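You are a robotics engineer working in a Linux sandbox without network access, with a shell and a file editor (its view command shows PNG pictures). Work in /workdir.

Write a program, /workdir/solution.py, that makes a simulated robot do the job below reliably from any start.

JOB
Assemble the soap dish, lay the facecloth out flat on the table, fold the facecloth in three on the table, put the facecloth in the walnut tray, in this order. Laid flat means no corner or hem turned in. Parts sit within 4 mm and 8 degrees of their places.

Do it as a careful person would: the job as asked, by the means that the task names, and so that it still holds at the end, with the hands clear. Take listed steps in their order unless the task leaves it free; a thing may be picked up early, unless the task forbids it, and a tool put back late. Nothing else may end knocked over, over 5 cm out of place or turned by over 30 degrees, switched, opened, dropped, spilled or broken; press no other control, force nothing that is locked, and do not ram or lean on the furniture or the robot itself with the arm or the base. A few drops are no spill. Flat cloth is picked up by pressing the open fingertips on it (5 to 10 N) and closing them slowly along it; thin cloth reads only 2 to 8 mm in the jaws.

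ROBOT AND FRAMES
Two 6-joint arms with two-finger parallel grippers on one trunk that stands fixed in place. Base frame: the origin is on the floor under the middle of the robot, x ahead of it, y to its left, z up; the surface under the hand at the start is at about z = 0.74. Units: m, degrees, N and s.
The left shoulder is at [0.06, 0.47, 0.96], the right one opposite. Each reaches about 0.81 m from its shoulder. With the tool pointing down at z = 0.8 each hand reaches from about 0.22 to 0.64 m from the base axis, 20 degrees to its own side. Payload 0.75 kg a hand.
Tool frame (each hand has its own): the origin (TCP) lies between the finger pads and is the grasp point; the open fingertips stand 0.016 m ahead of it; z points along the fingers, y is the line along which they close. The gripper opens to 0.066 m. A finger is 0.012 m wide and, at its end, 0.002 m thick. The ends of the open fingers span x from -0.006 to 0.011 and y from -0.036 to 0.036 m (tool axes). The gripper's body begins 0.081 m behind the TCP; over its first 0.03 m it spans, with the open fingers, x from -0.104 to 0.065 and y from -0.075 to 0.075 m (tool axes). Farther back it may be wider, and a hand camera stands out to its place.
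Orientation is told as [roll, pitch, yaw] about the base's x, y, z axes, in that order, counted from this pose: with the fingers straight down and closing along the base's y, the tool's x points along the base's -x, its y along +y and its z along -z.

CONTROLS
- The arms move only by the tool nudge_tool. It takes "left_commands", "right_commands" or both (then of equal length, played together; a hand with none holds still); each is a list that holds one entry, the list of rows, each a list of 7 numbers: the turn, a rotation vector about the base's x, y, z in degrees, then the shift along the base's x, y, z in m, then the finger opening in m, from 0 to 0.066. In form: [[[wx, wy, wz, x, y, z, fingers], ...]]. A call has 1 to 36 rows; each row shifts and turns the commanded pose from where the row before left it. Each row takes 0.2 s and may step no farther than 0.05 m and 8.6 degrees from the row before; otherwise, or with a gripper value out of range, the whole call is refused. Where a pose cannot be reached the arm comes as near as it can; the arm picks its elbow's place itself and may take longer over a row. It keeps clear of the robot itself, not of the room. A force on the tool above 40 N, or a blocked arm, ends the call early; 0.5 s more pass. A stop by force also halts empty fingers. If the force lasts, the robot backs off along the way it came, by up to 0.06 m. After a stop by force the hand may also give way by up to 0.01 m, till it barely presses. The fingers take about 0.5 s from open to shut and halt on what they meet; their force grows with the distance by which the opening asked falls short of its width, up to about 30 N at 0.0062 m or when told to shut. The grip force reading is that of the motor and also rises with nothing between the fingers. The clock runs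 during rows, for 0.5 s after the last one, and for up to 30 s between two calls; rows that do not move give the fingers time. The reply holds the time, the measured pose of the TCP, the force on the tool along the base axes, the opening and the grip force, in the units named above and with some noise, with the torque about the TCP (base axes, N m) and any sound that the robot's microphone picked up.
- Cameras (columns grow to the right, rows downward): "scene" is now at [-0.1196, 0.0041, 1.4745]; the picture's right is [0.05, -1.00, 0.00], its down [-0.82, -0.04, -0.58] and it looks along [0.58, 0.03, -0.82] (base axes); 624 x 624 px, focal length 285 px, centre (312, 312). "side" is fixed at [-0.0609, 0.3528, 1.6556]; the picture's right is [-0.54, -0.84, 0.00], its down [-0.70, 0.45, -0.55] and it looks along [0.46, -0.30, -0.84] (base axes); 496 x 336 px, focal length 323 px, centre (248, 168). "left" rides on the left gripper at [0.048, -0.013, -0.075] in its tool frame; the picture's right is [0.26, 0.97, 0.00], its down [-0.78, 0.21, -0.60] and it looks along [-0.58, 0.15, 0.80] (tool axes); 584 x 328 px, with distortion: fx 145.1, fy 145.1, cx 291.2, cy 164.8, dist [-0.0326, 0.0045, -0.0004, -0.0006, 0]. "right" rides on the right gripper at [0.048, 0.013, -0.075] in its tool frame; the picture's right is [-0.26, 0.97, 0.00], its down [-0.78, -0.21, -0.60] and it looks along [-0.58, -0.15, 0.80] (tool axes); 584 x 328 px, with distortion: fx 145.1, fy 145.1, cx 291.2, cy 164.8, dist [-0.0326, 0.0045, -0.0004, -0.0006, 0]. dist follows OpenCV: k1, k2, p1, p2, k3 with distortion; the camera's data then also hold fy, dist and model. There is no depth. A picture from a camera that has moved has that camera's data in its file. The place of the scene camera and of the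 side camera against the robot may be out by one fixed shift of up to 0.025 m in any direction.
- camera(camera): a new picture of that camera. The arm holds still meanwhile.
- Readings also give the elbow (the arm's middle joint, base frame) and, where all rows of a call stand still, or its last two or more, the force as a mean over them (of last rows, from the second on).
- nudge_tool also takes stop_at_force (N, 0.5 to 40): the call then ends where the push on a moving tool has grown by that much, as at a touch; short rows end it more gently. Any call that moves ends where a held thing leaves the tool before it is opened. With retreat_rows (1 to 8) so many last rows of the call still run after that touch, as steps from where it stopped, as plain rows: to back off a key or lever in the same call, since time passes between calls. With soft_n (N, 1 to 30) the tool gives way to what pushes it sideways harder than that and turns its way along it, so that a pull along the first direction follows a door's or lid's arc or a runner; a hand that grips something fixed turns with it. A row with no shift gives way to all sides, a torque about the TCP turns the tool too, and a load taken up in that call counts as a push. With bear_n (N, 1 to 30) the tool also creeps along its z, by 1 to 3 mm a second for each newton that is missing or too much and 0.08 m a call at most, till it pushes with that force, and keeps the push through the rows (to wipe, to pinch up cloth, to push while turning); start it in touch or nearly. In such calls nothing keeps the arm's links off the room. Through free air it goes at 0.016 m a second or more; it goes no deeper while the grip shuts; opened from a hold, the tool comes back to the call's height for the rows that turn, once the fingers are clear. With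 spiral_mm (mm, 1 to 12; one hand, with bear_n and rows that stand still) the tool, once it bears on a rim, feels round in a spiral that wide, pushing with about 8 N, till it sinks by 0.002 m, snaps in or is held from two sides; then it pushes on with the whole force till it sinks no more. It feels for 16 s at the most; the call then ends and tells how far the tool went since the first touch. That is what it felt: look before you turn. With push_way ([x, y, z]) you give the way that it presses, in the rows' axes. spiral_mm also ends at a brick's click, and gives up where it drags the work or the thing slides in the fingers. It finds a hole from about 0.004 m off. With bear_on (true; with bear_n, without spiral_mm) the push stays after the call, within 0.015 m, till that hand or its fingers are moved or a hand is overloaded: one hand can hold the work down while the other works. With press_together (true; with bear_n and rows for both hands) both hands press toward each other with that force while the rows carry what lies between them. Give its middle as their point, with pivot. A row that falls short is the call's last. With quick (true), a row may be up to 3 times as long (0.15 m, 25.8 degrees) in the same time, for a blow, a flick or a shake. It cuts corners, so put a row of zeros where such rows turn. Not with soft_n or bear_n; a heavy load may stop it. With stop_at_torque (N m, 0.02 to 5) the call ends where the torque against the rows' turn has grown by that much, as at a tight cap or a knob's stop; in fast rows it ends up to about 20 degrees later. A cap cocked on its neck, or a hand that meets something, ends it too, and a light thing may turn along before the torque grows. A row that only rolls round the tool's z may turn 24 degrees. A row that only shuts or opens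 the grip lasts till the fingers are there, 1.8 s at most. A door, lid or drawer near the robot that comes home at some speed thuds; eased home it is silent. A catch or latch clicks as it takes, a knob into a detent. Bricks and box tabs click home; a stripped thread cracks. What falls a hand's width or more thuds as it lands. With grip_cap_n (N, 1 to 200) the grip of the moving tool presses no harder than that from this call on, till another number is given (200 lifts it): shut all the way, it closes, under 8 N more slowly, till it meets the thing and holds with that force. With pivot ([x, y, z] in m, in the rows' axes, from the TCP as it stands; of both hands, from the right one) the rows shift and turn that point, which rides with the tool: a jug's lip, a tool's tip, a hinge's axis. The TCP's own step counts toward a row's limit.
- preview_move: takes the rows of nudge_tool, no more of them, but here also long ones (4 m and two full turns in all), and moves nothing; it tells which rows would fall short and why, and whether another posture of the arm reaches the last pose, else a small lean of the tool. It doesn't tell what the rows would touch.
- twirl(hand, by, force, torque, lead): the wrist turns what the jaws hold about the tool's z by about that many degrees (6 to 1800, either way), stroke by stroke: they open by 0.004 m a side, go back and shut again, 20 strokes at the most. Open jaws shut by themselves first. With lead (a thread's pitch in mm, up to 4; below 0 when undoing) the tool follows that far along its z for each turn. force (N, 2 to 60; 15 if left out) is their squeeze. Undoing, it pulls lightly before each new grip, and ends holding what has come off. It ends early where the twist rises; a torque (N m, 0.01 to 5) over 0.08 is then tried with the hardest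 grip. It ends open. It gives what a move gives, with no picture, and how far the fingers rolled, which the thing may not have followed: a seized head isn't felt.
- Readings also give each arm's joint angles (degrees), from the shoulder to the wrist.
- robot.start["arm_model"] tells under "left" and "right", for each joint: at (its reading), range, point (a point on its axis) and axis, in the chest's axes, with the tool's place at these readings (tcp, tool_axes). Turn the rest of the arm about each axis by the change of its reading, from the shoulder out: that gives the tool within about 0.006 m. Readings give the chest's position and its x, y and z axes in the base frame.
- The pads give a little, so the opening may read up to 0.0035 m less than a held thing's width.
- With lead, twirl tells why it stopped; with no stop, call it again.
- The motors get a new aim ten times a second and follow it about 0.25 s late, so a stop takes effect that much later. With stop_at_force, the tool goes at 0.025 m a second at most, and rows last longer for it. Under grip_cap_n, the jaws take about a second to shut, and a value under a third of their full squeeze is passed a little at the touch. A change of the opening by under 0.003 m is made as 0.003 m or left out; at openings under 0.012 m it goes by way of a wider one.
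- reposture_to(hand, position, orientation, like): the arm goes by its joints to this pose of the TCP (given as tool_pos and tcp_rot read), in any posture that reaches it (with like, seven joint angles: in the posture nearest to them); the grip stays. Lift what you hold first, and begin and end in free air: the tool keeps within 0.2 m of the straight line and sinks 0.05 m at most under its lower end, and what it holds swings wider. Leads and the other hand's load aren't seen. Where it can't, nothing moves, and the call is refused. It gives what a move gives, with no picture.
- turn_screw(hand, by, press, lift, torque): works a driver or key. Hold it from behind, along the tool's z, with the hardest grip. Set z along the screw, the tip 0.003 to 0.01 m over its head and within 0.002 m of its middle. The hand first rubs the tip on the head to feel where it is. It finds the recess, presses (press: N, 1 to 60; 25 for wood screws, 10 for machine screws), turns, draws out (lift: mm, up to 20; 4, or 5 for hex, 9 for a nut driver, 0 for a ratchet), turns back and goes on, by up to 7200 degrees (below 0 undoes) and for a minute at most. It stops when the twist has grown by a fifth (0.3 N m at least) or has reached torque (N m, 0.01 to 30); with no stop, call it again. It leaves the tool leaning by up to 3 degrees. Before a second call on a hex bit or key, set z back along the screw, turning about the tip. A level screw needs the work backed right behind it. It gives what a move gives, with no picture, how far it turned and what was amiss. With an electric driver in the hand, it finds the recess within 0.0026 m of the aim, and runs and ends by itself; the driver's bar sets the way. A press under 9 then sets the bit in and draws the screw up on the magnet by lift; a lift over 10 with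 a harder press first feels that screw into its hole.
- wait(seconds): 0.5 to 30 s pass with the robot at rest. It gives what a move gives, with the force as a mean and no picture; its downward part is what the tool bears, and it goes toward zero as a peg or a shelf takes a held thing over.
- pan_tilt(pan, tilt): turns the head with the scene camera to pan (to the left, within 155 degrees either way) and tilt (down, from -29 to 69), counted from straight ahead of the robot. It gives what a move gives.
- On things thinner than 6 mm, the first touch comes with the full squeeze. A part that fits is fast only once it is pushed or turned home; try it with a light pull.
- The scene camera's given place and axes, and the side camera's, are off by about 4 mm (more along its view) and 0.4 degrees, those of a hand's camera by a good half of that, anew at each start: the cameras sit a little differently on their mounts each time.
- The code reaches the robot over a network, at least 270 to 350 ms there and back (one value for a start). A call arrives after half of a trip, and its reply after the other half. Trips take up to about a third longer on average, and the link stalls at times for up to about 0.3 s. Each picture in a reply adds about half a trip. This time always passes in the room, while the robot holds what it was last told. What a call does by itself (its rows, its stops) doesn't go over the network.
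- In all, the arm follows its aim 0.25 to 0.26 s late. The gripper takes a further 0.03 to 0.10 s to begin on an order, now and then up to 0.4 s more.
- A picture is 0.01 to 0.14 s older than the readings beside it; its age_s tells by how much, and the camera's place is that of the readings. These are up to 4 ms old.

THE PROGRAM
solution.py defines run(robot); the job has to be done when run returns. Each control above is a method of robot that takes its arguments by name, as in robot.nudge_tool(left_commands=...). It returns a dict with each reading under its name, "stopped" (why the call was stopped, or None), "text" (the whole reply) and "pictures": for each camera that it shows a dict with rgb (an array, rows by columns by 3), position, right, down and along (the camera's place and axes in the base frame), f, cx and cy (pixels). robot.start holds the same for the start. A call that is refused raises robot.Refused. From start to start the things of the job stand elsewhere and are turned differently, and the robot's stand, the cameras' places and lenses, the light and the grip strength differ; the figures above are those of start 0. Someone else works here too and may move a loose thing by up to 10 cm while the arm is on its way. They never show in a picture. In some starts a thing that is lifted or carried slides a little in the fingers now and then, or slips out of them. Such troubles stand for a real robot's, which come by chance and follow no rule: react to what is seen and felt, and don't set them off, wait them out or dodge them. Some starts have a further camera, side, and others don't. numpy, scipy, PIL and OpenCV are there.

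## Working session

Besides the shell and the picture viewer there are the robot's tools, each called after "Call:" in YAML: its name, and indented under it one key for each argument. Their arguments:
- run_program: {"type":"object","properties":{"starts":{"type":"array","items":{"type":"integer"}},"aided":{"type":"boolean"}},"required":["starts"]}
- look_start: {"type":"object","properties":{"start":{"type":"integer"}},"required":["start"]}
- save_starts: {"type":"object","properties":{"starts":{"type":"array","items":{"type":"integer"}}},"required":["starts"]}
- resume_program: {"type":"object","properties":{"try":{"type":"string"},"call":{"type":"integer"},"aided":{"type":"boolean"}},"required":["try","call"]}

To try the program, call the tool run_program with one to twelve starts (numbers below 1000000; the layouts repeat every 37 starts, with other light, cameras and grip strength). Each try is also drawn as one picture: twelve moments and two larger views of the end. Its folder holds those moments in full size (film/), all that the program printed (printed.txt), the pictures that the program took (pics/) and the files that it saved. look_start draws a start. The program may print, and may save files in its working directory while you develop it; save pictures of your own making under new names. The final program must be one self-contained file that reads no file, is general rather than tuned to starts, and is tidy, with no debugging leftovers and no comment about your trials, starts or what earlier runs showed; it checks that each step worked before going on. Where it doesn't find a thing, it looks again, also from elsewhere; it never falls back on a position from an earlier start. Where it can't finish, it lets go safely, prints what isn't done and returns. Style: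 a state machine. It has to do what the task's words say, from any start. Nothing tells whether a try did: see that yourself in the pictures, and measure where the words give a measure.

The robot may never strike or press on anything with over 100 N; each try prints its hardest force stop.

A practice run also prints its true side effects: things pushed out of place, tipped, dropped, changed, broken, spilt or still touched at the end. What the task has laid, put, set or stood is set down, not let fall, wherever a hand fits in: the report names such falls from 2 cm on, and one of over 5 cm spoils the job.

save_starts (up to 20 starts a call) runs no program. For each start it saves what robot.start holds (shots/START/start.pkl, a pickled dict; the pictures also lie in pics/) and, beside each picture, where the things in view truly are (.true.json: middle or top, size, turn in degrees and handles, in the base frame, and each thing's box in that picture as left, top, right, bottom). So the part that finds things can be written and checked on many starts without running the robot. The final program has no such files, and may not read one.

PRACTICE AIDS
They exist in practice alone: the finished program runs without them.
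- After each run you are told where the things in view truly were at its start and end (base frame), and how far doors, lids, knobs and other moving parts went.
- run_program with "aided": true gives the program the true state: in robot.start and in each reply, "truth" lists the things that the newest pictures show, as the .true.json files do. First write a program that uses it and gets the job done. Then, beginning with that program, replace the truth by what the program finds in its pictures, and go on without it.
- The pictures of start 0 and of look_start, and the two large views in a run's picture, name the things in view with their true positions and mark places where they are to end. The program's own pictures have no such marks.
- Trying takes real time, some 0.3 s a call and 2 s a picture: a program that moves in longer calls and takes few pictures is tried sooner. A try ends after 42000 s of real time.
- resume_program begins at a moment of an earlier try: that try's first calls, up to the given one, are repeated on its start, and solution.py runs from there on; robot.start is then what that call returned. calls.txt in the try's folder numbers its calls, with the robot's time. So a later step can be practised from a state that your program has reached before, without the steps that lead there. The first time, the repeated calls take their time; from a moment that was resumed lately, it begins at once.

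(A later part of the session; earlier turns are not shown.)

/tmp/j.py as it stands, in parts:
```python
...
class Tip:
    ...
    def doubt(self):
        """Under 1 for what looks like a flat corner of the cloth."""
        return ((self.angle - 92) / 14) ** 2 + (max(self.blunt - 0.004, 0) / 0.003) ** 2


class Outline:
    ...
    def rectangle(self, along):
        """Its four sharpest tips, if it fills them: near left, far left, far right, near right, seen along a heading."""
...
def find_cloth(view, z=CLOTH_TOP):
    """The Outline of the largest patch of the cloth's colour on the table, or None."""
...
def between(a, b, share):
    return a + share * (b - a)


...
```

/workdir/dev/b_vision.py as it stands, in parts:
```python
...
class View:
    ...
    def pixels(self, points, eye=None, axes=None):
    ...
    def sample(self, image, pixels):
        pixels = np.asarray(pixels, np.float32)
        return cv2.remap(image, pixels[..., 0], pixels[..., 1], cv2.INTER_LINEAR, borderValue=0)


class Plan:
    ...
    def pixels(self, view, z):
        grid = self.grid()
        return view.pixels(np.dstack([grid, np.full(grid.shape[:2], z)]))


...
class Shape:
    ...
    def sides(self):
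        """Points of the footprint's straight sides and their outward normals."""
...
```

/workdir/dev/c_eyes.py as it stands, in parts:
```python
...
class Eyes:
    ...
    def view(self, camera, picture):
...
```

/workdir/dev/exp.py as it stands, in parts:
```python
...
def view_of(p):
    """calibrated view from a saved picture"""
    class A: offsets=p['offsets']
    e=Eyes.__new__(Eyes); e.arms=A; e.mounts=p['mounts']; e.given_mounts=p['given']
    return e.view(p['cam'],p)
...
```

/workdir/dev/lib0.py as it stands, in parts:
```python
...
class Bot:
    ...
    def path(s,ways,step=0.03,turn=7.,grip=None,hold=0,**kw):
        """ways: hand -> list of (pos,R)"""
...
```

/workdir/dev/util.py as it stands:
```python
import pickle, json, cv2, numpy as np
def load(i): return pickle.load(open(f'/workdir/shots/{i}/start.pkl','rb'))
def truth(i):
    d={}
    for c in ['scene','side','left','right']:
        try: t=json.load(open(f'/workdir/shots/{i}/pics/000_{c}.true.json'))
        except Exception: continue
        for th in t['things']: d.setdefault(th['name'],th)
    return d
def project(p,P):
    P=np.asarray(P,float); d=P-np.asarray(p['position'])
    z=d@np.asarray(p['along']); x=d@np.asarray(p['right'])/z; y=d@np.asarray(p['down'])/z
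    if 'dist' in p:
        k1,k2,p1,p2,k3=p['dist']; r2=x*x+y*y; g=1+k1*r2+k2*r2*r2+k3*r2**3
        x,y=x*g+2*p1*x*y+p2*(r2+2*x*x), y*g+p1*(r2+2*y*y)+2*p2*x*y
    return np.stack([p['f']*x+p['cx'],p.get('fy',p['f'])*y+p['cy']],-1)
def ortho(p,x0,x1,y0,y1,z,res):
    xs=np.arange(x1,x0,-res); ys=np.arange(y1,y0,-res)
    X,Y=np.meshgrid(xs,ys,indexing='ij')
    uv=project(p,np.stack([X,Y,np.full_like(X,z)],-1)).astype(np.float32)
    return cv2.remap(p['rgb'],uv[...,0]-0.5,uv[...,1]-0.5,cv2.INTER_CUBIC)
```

View /workdir/view/s.png

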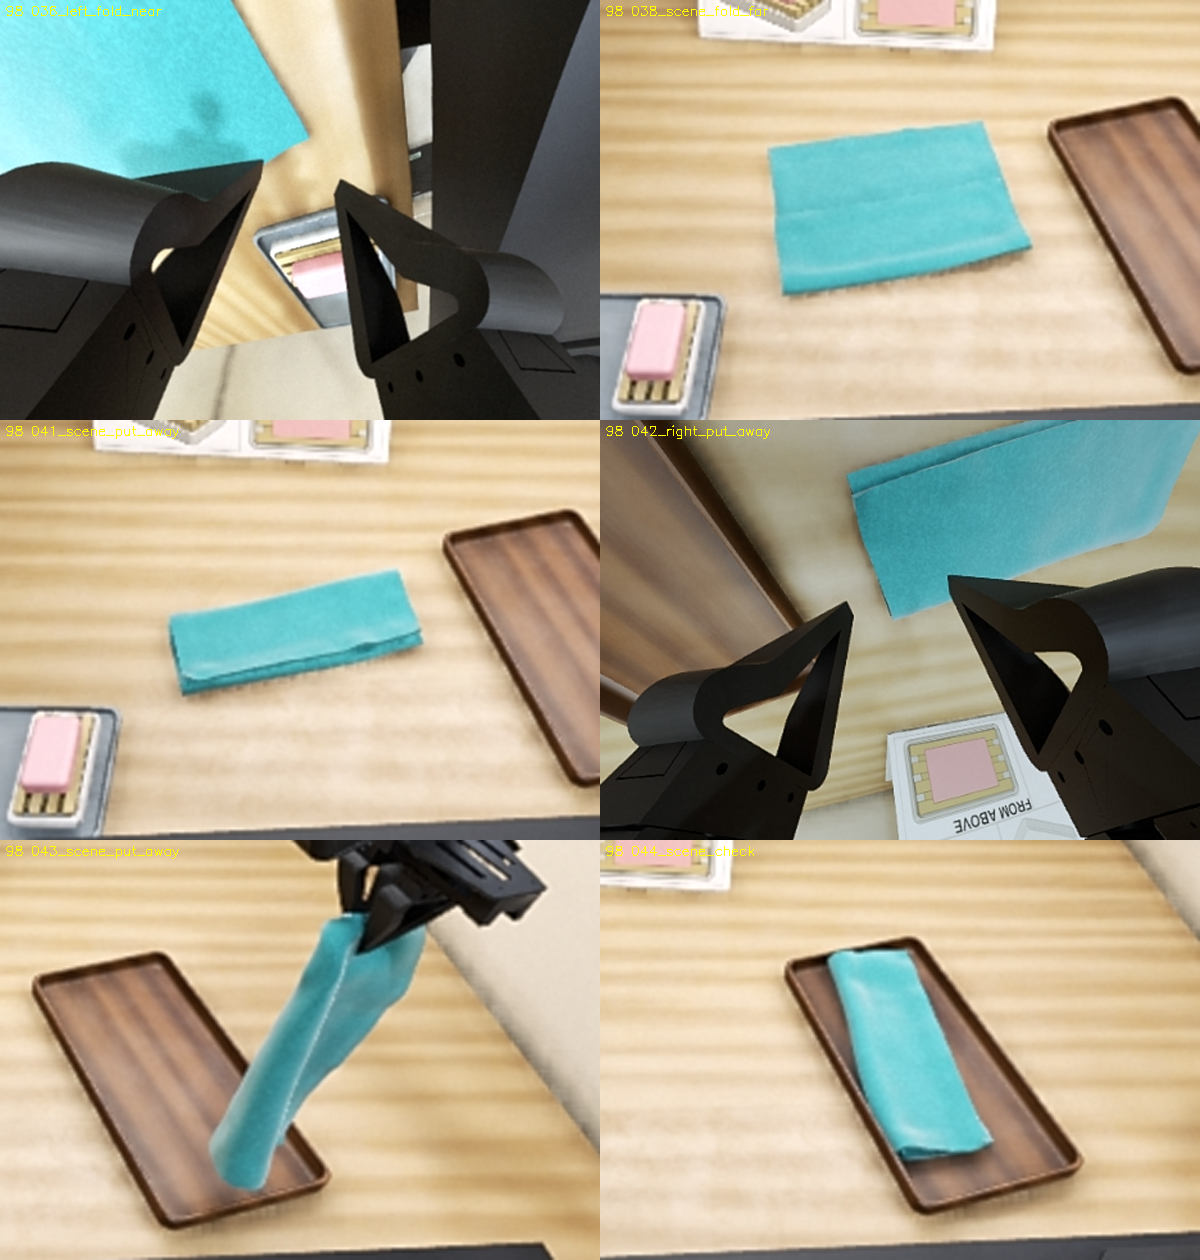

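```bash
cd /workdir && cat dev/t_out.py | head -30; cat > dev/t_flat.py <<'E'
import sys,glob; sys.path.insert(0,'/workdir/dev')
from exp import *
rows=[]
for f in sorted(glob.glob('/workdir/runs/0[34]*/p*scene_flatten.pkl')):
    p=pickle.load(open(f,'rb')); c=p['truth'].get('facecloth')
    if not c or c['lies_open']<0.9 or 'mounts' not in p: continue
    v=view_of(p); o=find_cloth(v); r=o and o.rectangle(0)
    if not r: continue
    s=sides(r)
    if s[0]+s[2]<s[1]+s[3]: continue
    own=np.array(c['own_corners']); own=np.array([own[np.argmin(np.linalg.norm(own[:,:2]-t.place,axis=1))] for t in r])
    ts=np.linalg.norm(np.roll(own,-1,0)[:,:2]-own[:,:2],axis=1)
    rows.append((f,c['lies_open'],s,ts,max(t.doubt() for t in r),o.area/.0896,own[:,2]))
pickle.dump(rows,open('/workdir/view/flat.pkl','wb'))
for f,op,s,ts,d,a,z in sorted(rows,key=lambda r:min(r[3][0],r[3][2])):
    print(f[14:-18],op,(s*1000).round().astype(int),(ts*1000).round().astype(int),'d%.1f a%.3f'%(d,a),((z-.74)*1000).round().astype(int))
E
python3 dev/t_flat.py
```

```text
import sys,glob; sys.path.insert(0,'/workdir/dev')
from exp import *
from d_cloth import *
from t_plan import planpic
def outpic(p,W,half=0.25,extra=None):
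    v=view_of(p); o=find_cloth(v)
    centre=o.points.mean(0) if o is not None else (0.4,0)
    im=planpic(p,centre,half,2*half/W); plan=Plan(centre,half,2*half/W); n=len(im)-1
    px=lambda q:tuple(int(round(x)) for x in (n-plan.cells(q))[::-1])
    if o is not None:
        for q in o.points[::2]: cv2.circle(im,px(q),0,(255,0,0),-1)
        for t in o.tips():
            cv2.line(im,px(t.place),px(t.place+0.02*way(t.inward)),(255,255,255),1)
            cv2.putText(im,'%d/%d'%(t.angle,t.blunt*1000),px(t.place-0.015*way(t.inward)+[0,0.015]),0,0.35,(0,0,160),1)
        cv2.putText(im,'a%.2f'%(o.area/0.0896),(5,30),0,0.45,(255,255,0),1)
        if extra: extra(im,o,px,p)
    im=im[:W,:W].copy(); return cv2.copyMakeBorder(im,0,W-im.shape[0],0,W-im.shape[1],0)
def files(run,pat):
    if run=='last': run=sorted(glob.glob('/workdir/runs/*'))[-1].split('/')[-1][:3]
    ds=[d for r in run.split(',') for d in sorted(glob.glob(f'/workdir/runs/{r}' + ('' if '_' in r else '*')))]
    return [f for d in ds for f in sorted({f for q in pat.split(',') for f in glob.glob(f'{d}/p{q}.pkl')})]
def main(extra=None):
    pat=sys.argv[2] if len(sys.argv)>2 else '*scene_?*'; cols=int(sys.argv[3]) if len(sys.argv)>3 else 4
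    half=float(sys.argv[4]) if len(sys.argv)>4 else 0.25
    W=min(1500//cols,600); ims=[]
    for f in files(sys.argv[1],pat):
        p=pickle.load(open(f,'rb'))
        if 'mounts' not in p: continue
        im=outpic(p,W,half,extra)
        cv2.putText(im,f.split('/')[-2].split('start')[-1]+' '+f.split('/')[-1][1:-4],(5,15),0,0.45,(255,255,0),1); ims.append(im)
046_start123/p034 0.93 [311 285 322 274] [275 279 299 272] d0.6 a0.974 [10  3  4  9]
044_start78/p028 0.93 [275 271 325 277] [276 274 323 273] d0.3 a0.932 [4 4 3 3]
046_start123/p037 0.96 [318 287 321 273] [294 276 312 273] d0.8 a0.985 [4 4 3 7]
044_start85/p029 0.96 [310 265 323 275] [308 268 323 273] d0.0 a0.970 [4 4 3 3]
045_start99/p041 0.97 [304 266 321 249] [312 268 322 260] d0.7 a0.956 [39  4  3 11]
044_start76/p041 0.96 [314 264 323 274] [315 266 320 273] d0.4 a0.976 [7 4 3 5]
045_start103/p037 0.97 [313 269 323 269] [315 272 320 266] d0.1 a0.974 [5 4 3 3]
046_start118/p033 0.99 [310 275 317 273] [323 275 317 269] d1.7 a0.989 [3 3 3 3]
046_start110/p040 1.0 [325 279 331 269] [317 277 324 267] d0.3 a1.013 [15  8  6  3]
044_start95/p028 0.97 [318 266 319 271] [318 269 320 268] d0.3 a0.977 [4 3 3 3]
045_start97/p041 1.0 [326 278 331 277] [325 273 319 271] d0.3 a1.029 [ 3  3 16  5]
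045_start105/p031 1.0 [325 277 325 268] [325 275 319 265] d0.2 a1.003 [10  3  9  9]
045_start106/p030 0.98 [320 271 324 277] [319 272 323 273] d0.2 a0.995 [4 3 3 7]
044_start77/p035 1.0 [318 277 323 275] [319 277 323 271] d0.3 a1.005 [7 3 3 3]
045_start99/p043 0.98 [319 267 319 274] [320 269 321 272] d0.3 a0.983 [ 4  4  3 12]
044_start82/p034 1.0 [320 277 328 272] [320 276 326 270] d0.3 a1.007 [11  7 10  3]
046_start101/p037 1.0 [323 278 331 271] [320 276 325 269] d0.6 a1.000 [ 9  5 14  5]
044_start76/p044 1.0 [323 279 330 277] [321 279 326 273] d0.1 a1.015 [9 5 3 3]
045_start104/p034 1.0 [327 277 332 276] [326 276 321 273] d0.8 a1.020 [ 3  3 14  3]
033_start9/p055 1.0 [328 276 327 274] [326 275 321 271] d0.3 a1.020 [6 3 9 3]
045_start98/p033 0.98 [320 265 319 275] [322 267 321 270] d0.4 a0.980 [ 4  4  3 14]
046_start109/p038 1.0 [334 274 323 264] [321 272 323 267] d1.3 a1.013 [11  8  5  6]
046_start98/p032 0.98 [320 266 320 274] [322 267 322 271] d0.1 a0.980 [4 4 3 9]
046_start118/p036 1.0 [326 276 330 275] [322 277 327 274] d0.3 a1.018 [10  3  7  3]
046_start120/p040 1.0 [328 279 328 278] [325 276 322 274] d0.3 a1.026 [10  4 10  3]
044_start95/p031 1.0 [322 278 326 277] [322 278 326 272] d0.0 a1.012 [3 4 3 3]
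033_start12/p038 1.0 [324 276 325 270] [322 278 327 266] d0.3 a1.006 [10  3  3  3]
045_start98/p036 1.0 [326 277 323 268] [326 279 322 264] d0.2 a1.004 [ 3  5  3 10]
033_start13/p035 1.0 [325 278 332 275] [322 276 326 271] d0.1 a1.024 [ 8  5 10  4]
044_start78/p062 1.0 [326 278 325 274] [322 278 326 270] d0.3 a1.016 [10  7  3 10]
046_start121/p041 1.0 [326 278 319 275] [324 278 322 269] d0.2 a1.009 [10  3  3  8]
033_start14/p034 1.0 [326 279 334 274] [322 279 328 271] d0.6 a1.019 [10  5  6  3]
045_start108/p031 1.0 [326 278 330 276] [322 277 327 270] d0.1 a1.028 [9 3 3 4]
044_start75/p033 1.0 [330 279 324 277] [326 277 322 272] d0.0 a1.016 [5 8 3 3]
033_start7/p038 1.0 [329 277 326 272] [325 279 323 269] d0.1 a1.011 [ 9  3  4 11]
046_start124/p036 1.0 [326 280 330 275] [323 277 326 273] d0.2 a1.022 [10  5 10  6]
033_start10/p037 1.0 [324 278 328 274] [323 276 324 269] d0.2 a1.025 [6 3 6 9]
033_start10/p034 1.0 [328 279 330 264] [323 277 325 261] d0.4 a1.016 [9 5 3 3]
044_start92/p029 1.0 [323 279 330 278] [323 279 326 275] d0.1 a1.018 [4 3 3 4]
044_start80/p035 1.0 [326 279 327 271] [325 276 323 269] d0.3 a1.005 [ 5  3 10  4]
045_start102/p031 1.0 [326 277 327 275] [324 277 326 272] d0.3 a1.013 [9 4 3 5]
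044_start96/p031 1.0 [327 277 329 273] [324 277 325 269] d0.2 a1.018 [9 6 3 6]
045_start100/p034 1.0 [325 276 324 272] [324 278 325 270] d0.2 a1.003 [10  5  3 11]
044_start79/p032 1.0 [328 278 326 273] [325 279 324 271] d0.1 a1.017 [ 9  3  3 12]
044_start74/p053 1.0 [328 278 329 276] [324 278 325 271] d0.4 a1.027 [ 9  3  3 11]
046_start126/p042 1.0 [327 277 328 275] [325 277 324 273] d0.4 a1.025 [8 4 3 3]
033_start9/p035 1.0 [330 278 326 277] [328 278 324 274] d0.0 a1.018 [5 5 3 3]
046_start127/p035 1.0 [324 276 322 277] [325 278 324 274] d0.1 a1.013 [3 4 3 3]
045_start107/p034 1.0 [329 280 332 277] [325 277 326 272] d0.1 a1.040 [3 5 6 3]
046_start125/p037 1.0 [329 278 327 274] [327 279 325 269] d0.1 a1.018 [ 9  6  3 10]
044_start85/p032 1.0 [326 275 326 276] [325 277 325 273] d0.0 a1.017 [5 5 3 3]
045_start103/p040 1.0 [324 276 329 276] [325 277 325 273] d0.3 a1.021 [5 5 3 3]
044_start78/p031 1.0 [327 277 327 278] [325 278 325 272] d0.1 a1.023 [8 4 3 3]
046_start98/p035 1.0 [328 277 325 276] [327 278 326 275] d0.1 a1.015 [6 4 3 7]
```

```bash
cd /workdir && sed -n '35,100p' runs/046_start123/log.txt | cut -c1-170; echo; sed -n '/== flatten/,/== fold_near/p' runs/046_start127/log.txt | cut -c1-170; ls runs/046_start123/film; cat runs/046_start123/calls.txt | sed -n '104,131p' | cut -c1-150
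```

```text
== flatten pic 26 call 79 t 142.5
   open 0.36 a0.38 box 0.229 0.209 fill 0.71 [[0.646, 0.232, 0.746], [0.578, 0.329, 0.743], [0.599, 0.366, 0.759], [0.474, 0.187, 0.743]]
   drag (pair inf) left [0.472 0.186] [ 0.284 -0.119]
      seen left [ 0.001 -0.   ]
      off [ 0.002 -0.002  0.015] [0]
      held [0.0026]
      carried None [0.0025] [ 0.006  0.003 -0.006]
flatten p26 c90 open 0.36 a0.38 box 0.229 0.209 fill 0.71 drag left
== flatten pic 28 call 90 t 170.3
   open 0.74 a0.73 box 0.331 0.274 fill 0.72 [[0.563, 0.011, 0.743], [0.568, 0.186, 0.744], [0.388, 0.118, 0.751], [0.28, -0.124, 0.753]]
   spread 2.7 [0.327 0.146] [ 0.28  -0.122]
      seen left [-0.005 -0.001]
      seen right [-0.006 -0.005]
      off [ 0.    -0.001  0.01 ] [-0.     0.001  0.009] [0, 0]
      held [0.0062, 0.0042]
      carried None [0.0046, 0.0034] [ 0.006 -0.01  -0.007] [ 0.008  0.009 -0.008]
      carried None [0.0046, 0.0034] [-0.002  0.003  0.014] [-0.006 -0.003  0.012]
flatten p28 c103 open 0.74 a0.73 box 0.331 0.274 fill 0.72 spread
== flatten pic 31 call 103 t 211.8
   open 0.89 a0.89 [252 277 319 281] d1.7 [[0.574, -0.05, 0.743], [0.497, 0.216, 0.744], [0.322, 0.125, 0.751], [0.266, -0.139, 0.756]]
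   spread 0.8 [0.499 0.214] [ 0.573 -0.053]
      seen left [-0.001  0.001]
      seen right [-0.001  0.003]
      off [ 0.    -0.002  0.009] [0.002 0.002 0.013] [0, 28]
      held [0.0058, 0.0064]
      carried None [0.0034, 0.005] [ 0.014 -0.009  0.003] [0.012 0.011 0.01 ]
      carried None [0.0034, 0.0034] [-0.006 -0.004  0.013] [-0.006  0.001  0.016]
flatten p31 c116 open 0.89 a0.89 [252 277 319 281] d1.7 spread
== flatten pic 34 call 116 t 263.0
   open 0.93 a0.97 [311 285 322 274] d0.6 [[0.27, -0.132, 0.749], [0.264, 0.14, 0.75], [0.539, 0.151, 0.743], [0.569, -0.126, 0.744]]
   spread 1.0 [0.571 0.153] [ 0.589 -0.132]
      seen left [-0.006 -0.004]
      seen right [-0.01   0.006]
      off [ 0.002 -0.001  0.01 ] [0.    0.002 0.013] [12, 20]
      held [0.0065, 0.007]
      carried None [0.0036, 0.0061] [ 0.014 -0.009  0.008] [0.013 0.01  0.008]
      carried None [0.0036, 0.0067] [-0.006 -0.003  0.014] [-0.004 -0.001  0.015]
flatten p34 c129 open 0.93 a0.97 [311 285 322 274] d0.6 spread
== flatten pic 37 call 129 t 318.0
   open 0.96 a0.99 [318 287 321 273] d0.8 [[0.552, -0.133, 0.743], [0.532, 0.142, 0.744], [0.238, 0.141, 0.744], [0.24, -0.132, 0.747]]
flatten p37 c131 open 0.96 a0.99 [318 287 321 273] d0.8
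== fold_near pic 38 call 131 t 323.1
      seen left [ 0. -0.]
      seen right [-0.002  0.001]
      off [ 0.    -0.002  0.008] [-0.    -0.002  0.007] [4, 4]
      held [0.0058, 0.0061]
      carried None [0.0024, 0.0028] [ 0.001 -0.006  0.004] [0.    0.003 0.   ]
      carried None [0.0024, 0.0028] [-0.001 -0.004  0.002] [-0.003  0.005  0.002]
fold_near p38 c142 
== fold_far pic 40 call 142 t 361.1
   open 0.67 a0.68 [219 278 207 285] d0.1 [[0.555, -0.134, 0.743], [0.554, 0.143, 0.743], [0.442, 0.142, 0.749], [0.454, -0.127, 0.749]]
      seen left [-0. -0.]
      seen right [-0.002  0.002]
      off [ 0.002 -0.001  0.012] [0.001 0.001 0.01 ] [8, 8]
      held [0.0052, 0.0042]
      carried None [0.005, 0.004] [ 0.011 -0.006  0.021] [0.009 0.007 0.02 ]
      carried None [0.005, 0.0043] [-0.003 -0.005  0.004] [-0.004  0.004  0.004]
fold_far p40 c155 open 0.67 a0.68 [219 278 207 285] d0.1
== put_away pic 43 call 155 t 396.9
   open 0.34 a0.36 box 0.288 0.122 fill 0.91 [[0.34, -0.118, 0.743], [0.366, 0.145, 0.768], [0.456, 0.143, 0.754], [0.424, -0.127, 0.766]]
      seen right [-0.     0.004]
      off [0.001 0.001 0.009] [13]
      held [0.0098]
      carried None [0.0094] [ 0.008  0.009 -0.006]
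      carried None [0.0086] [-0.004 -0.002  0.018]
      carried None [0.0086] [-0.004 -0.003 -0.007]

== flatten pic 30 call 91 t 158.2
   open 0.34 a0.37 box 0.237 0.191 fill 0.73 [[0.639, 0.297, 0.743], [0.552, 0.369, 0.743], [0.558, 0.416, 0.757], [0.437, 0.221, 0.743]]
   drag (pair inf) left [0.442 0.221] [ 0.348 -0.137]
      seen left [ 0.001 -0.001]
      off [ 0.    -0.     0.005] [0]
      held [0.0035]
      carried None [0.0035] [ 0.009 -0.     0.007]
flatten p30 c102 open 0.34 a0.37 box 0.237 0.191 fill 0.73 drag left
== flatten pic 32 call 102 t 190.1
   open 0.88 a0.88 box 0.328 0.282 fill 0.85 [[0.619, 0.0, 0.743], [0.589, 0.189, 0.743], [0.275, 0.106, 0.744], [0.342, -0.159, 0.744]]
   spread 0.4 [0.283 0.106] [ 0.35  -0.162]
      seen left [-0.002  0.003]
      seen right [-0.004  0.   ]
      off [-0.002 -0.002  0.009] [-0.001 -0.001  0.008] [0, 0]
      held [0.0059, 0.0059]
      carried None [0.0032, 0.0053] [ 0.005 -0.009 -0.008] [ 0.009  0.009 -0.007]
      carried None [0.0028, 0.0059] [-0.003  0.004  0.011] [-0.004  0.002  0.008]
flatten p32 c115 open 0.88 a0.88 box 0.328 0.282 fill 0.85 spread
== flatten pic 35 call 115 t 232.1
   open 1.0 a1.01 [324 276 322 277] d0.1 [[0.608, -0.162, 0.743], [0.578, 0.114, 0.744], [0.255, 0.081, 0.743], [0.285, -0.191, 0.743]]
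flatten p35 c117 open 1.0 a1.01 [324 276 322 277] d0.1
== fold_near pic 36 call 117 t 237.3
00_0s.png
01_24s.png
02_59s.png
03_83s.png
04_108s.png
05_135s.png
06_177s.png
07_210s.png
08_263s.png
09_324s.png
10_403s.png
11_458s.png
104 216.8 s nudge_tool
105 217.2 s camera
106 224.7 s nudge_tool
107 225.1 s camera
108 225.7 s camera
109 227.2 s nudge_tool
110 228.8 s nudge_tool
111 230.8 s nudge_tool
112 248.4 s nudge_tool
113 252.9 s nudge_tool
114 257.8 s nudge_tool
115 260.9 s nudge_tool
116 263.0 s nudge_tool
117 268.2 s nudge_tool
118 268.6 s camera
119 275.7 s nudge_tool
120 276.0 s camera
121 276.7 s camera
122 278.2 s nudge_tool
123 279.7 s nudge_tool
124 281.6 s nudge_tool
125 299.2 s nudge_tool
126 303.4 s nudge_tool
127 308.2 s nudge_tool
128 315.9 s nudge_tool
129 318.0 s nudge_tool
130 323.1 s nudge_tool
131 323.5 s camera
```

```bash
cd /workdir && cat > dev/t_flat2.py <<'E'
import sys,glob; sys.path.insert(0,'/workdir/dev')
from exp import *
rows=pickle.load(open('/workdir/view/flat.pkl','rb'))
ims=[]
for f,op,s,ts,d,a,z in sorted(rows,key=lambda r:min(r[3][0],r[3][2])):
    p=pickle.load(open(f,'rb')); v=view_of(p); o=find_cloth(v); r=o.rectangle(0)
    c=np.array([t.place for t in r])
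    u,w=np.meshgrid(np.linspace(-0.05,1.05,176),np.linspace(-0.05,1.05,154),indexing='ij')
    P=(c[1]*(1-w[...,None])+c[2]*w[...,None])*(1-u[...,None])+(c[0]*(1-w[...,None])+c[3]*w[...,None])*u[...,None]
    px=v.pixels(np.dstack([P,np.full(u.shape,CLOTH_TOP)]))
    g=v.sample(v.shades,px)[...,0]
    g=g-np.median(g[30:-30,30:-30])
    im=np.uint8(np.clip(128+g*700,0,255)); im=cv2.cvtColor(im,cv2.COLOR_GRAY2BGR)
    cv2.putText(im,f.split('/')[-2].split('start')[-1]+' %.2f'%op,(25,100),0,0.45,(0,0,255),1); ims.append(im)
cols=11
while len(ims)%cols: ims.append(np.zeros_like(ims[0]))
cv2.imwrite('/workdir/view/s.png',np.vstack([np.hstack(ims[i:i+cols]) for i in range(0,len(ims),cols)]))
E
python3 dev/t_flat2.py
```

```text
(no output)
```

View /workdir/view/s.png

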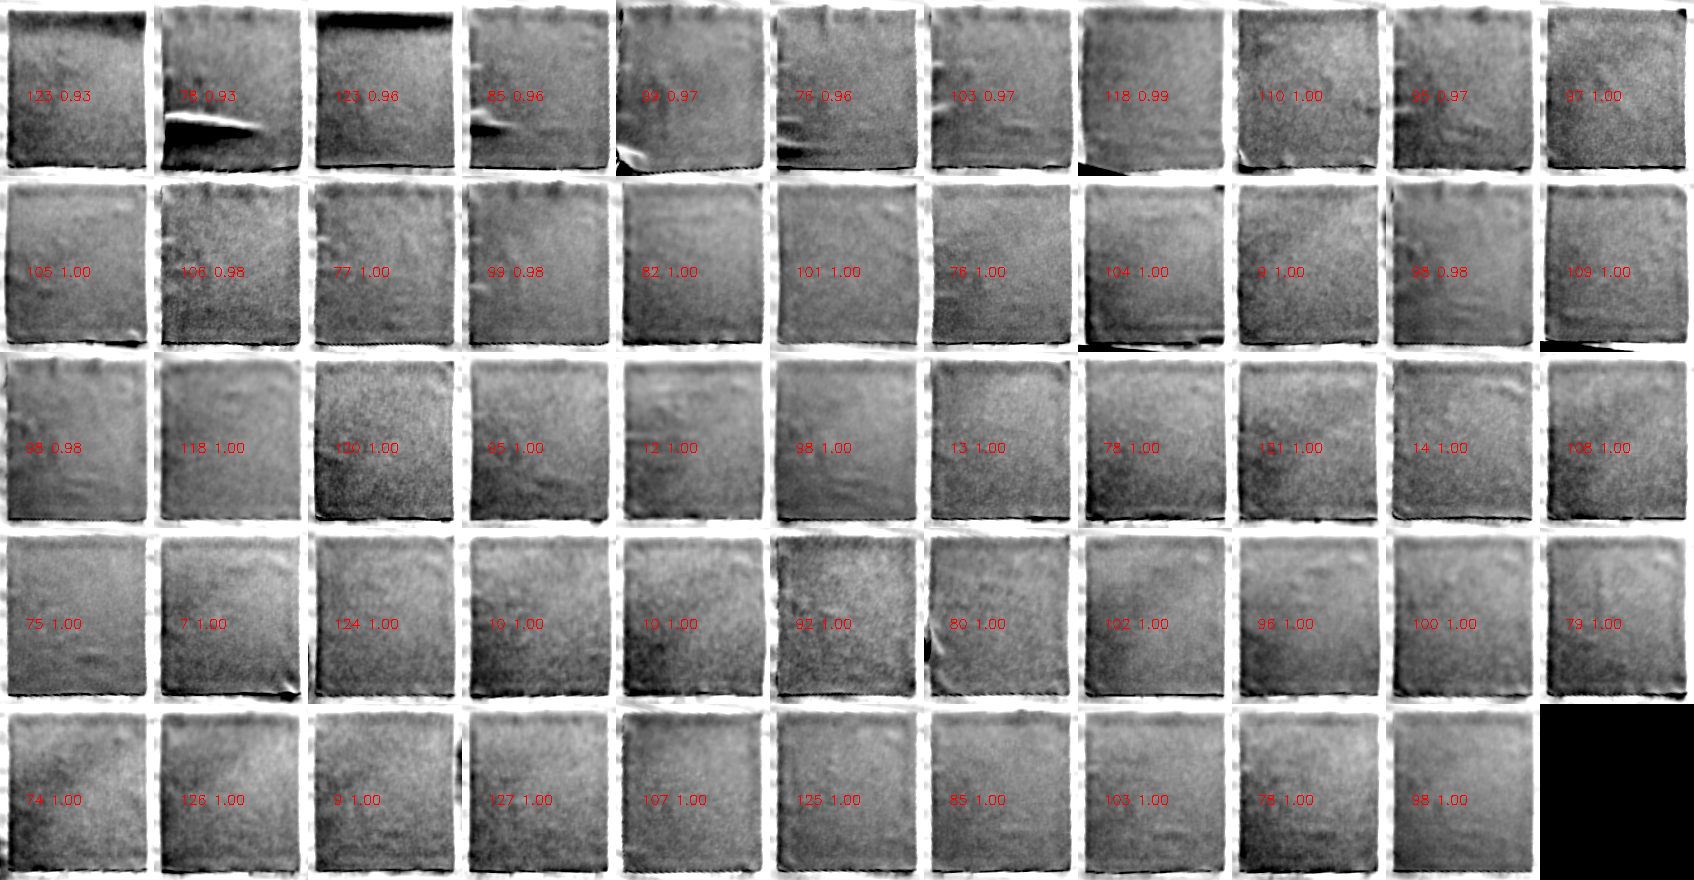

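```bash
cd /workdir && cat > dev/t_flat3.py <<'E'
import sys,glob; sys.path.insert(0,'/workdir/dev')
from exp import *
def unevenness(view, tips):
    near_left, far_left, far_right, near_right = (t.place for t in tips)
    u, w = np.meshgrid(*[np.linspace(0.05, 0.95, 64)] * 2)
    places = between(between(near_left, far_left, u[..., None]), between(near_right, far_right, u[..., None]), w[..., None])
    light = view.sample(view.shades, view.pixels(np.dstack([places, np.full(u.shape, CLOTH_TOP)])))[..., 0]
    trend = np.stack([u ** i * w ** j for i in range(3) for j in range(3 - i)], -1).reshape(-1, 6)
    rest = light - (trend @ np.linalg.lstsq(trend, light.ravel())[0]).reshape(u.shape)
    return np.abs(cv2.GaussianBlur(rest, (0, 0), 1.5)).max(), np.abs(cv2.GaussianBlur(rest, (0, 0), 1,sigmaY=5)).max()
rows=pickle.load(open('/workdir/view/flat.pkl','rb'))
for f,op,s,ts,d,a,z in sorted(rows,key=lambda r:min(r[3][0],r[3][2])):
    p=pickle.load(open(f,'rb')); v=view_of(p); o=find_cloth(v); r=o.rectangle(0)
    print(f[14:-18],op,np.round(unevenness(v,r),3),end=' | ')
E
python3 dev/t_flat3.py
```

```text
046_start123/p034 0.93 [0.107 0.084] | 044_start78/p028 0.93 [0.627 0.65 ] | 046_start123/p037 0.96 [0.2 0.2] | 044_start85/p029 0.96 [0.226 0.219] | 045_start99/p041 0.97 [0.143 0.122] | 044_start76/p041 0.96 [0.096 0.095] | 045_start103/p037 0.97 [0.097 0.074] | 046_start118/p033 0.99 [0.052 0.047] | 046_start110/p040 1.0 [0.077 0.066] | 044_start95/p028 0.97 [0.098 0.073] | 045_start97/p041 1.0 [0.057 0.049] | 045_start105/p031 1.0 [0.081 0.068] | 045_start106/p030 0.98 [0.088 0.067] | 044_start77/p035 1.0 [0.064 0.046] | 045_start99/p043 0.98 [0.079 0.057] | 044_start82/p034 1.0 [0.05  0.037] | 046_start101/p037 1.0 [0.045 0.032] | 044_start76/p044 1.0 [0.048 0.044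] | 045_start104/p034 1.0 [0.053 0.038] | 033_start9/p055 1.0 [0.061 0.054] | 045_start98/p033 0.98 [0.052 0.039] | 046_start109/p038 1.0 [0.065 0.049] | 046_start98/p032 0.98 [0.063 0.046] | 046_start118/p036 1.0 [0.049 0.036] | 046_start120/p040 1.0 [0.055 0.049] | 044_start95/p031 1.0 [0.055 0.052] | 033_start12/p038 1.0 [0.068 0.061] | 045_start98/p036 1.0 [0.046 0.042] | 033_start13/p035 1.0 [0.067 0.055] | 044_start78/p062 1.0 [0.051 0.047] | 046_start121/p041 1.0 [0.069 0.063] | 033_start14/p034 1.0 [0.062 0.047] | 045_start108/p031 1.0 [0.054 0.04 ] | 044_start75/p033 1.0 [0.04  0.035] | 033_start7/p038 1.0 [0.096 0.083] | 046_start124/p036 1.0 [0.05  0.042] | 033_start10/p037 1.0 [0.052 0.045] | 033_start10/p034 1.0 [0.064 0.054] | 044_start92/p029 1.0 [0.06 0.05] | 044_start80/p035 1.0 [0.083 0.041] | 045_start102/p031 1.0 [0.052 0.042] | 044_start96/p031 1.0 [0.046 0.041] | 045_start100/p034 1.0 [0.05  0.045] | 044_start79/p032 1.0 [0.052 0.048] | 044_start74/p053 1.0 [0.063 0.055] | 046_start126/p042 1.0 [0.075 0.068] | 033_start9/p035 1.0 [0.057 0.047] | 046_start127/p035 1.0 [0.051 0.051] | 045_start107/p034 1.0 [0.052 0.046] | 046_start125/p037 1.0 [0.053 0.039] | 044_start85/p032 1.0 [0.07  0.062] | 045_start103/p040 1.0 [0.063 0.059] | 044_start78/p031 1.0 [0.071 0.064] | 046_start98/p035 1.0 [0.046 0.043] | 
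```

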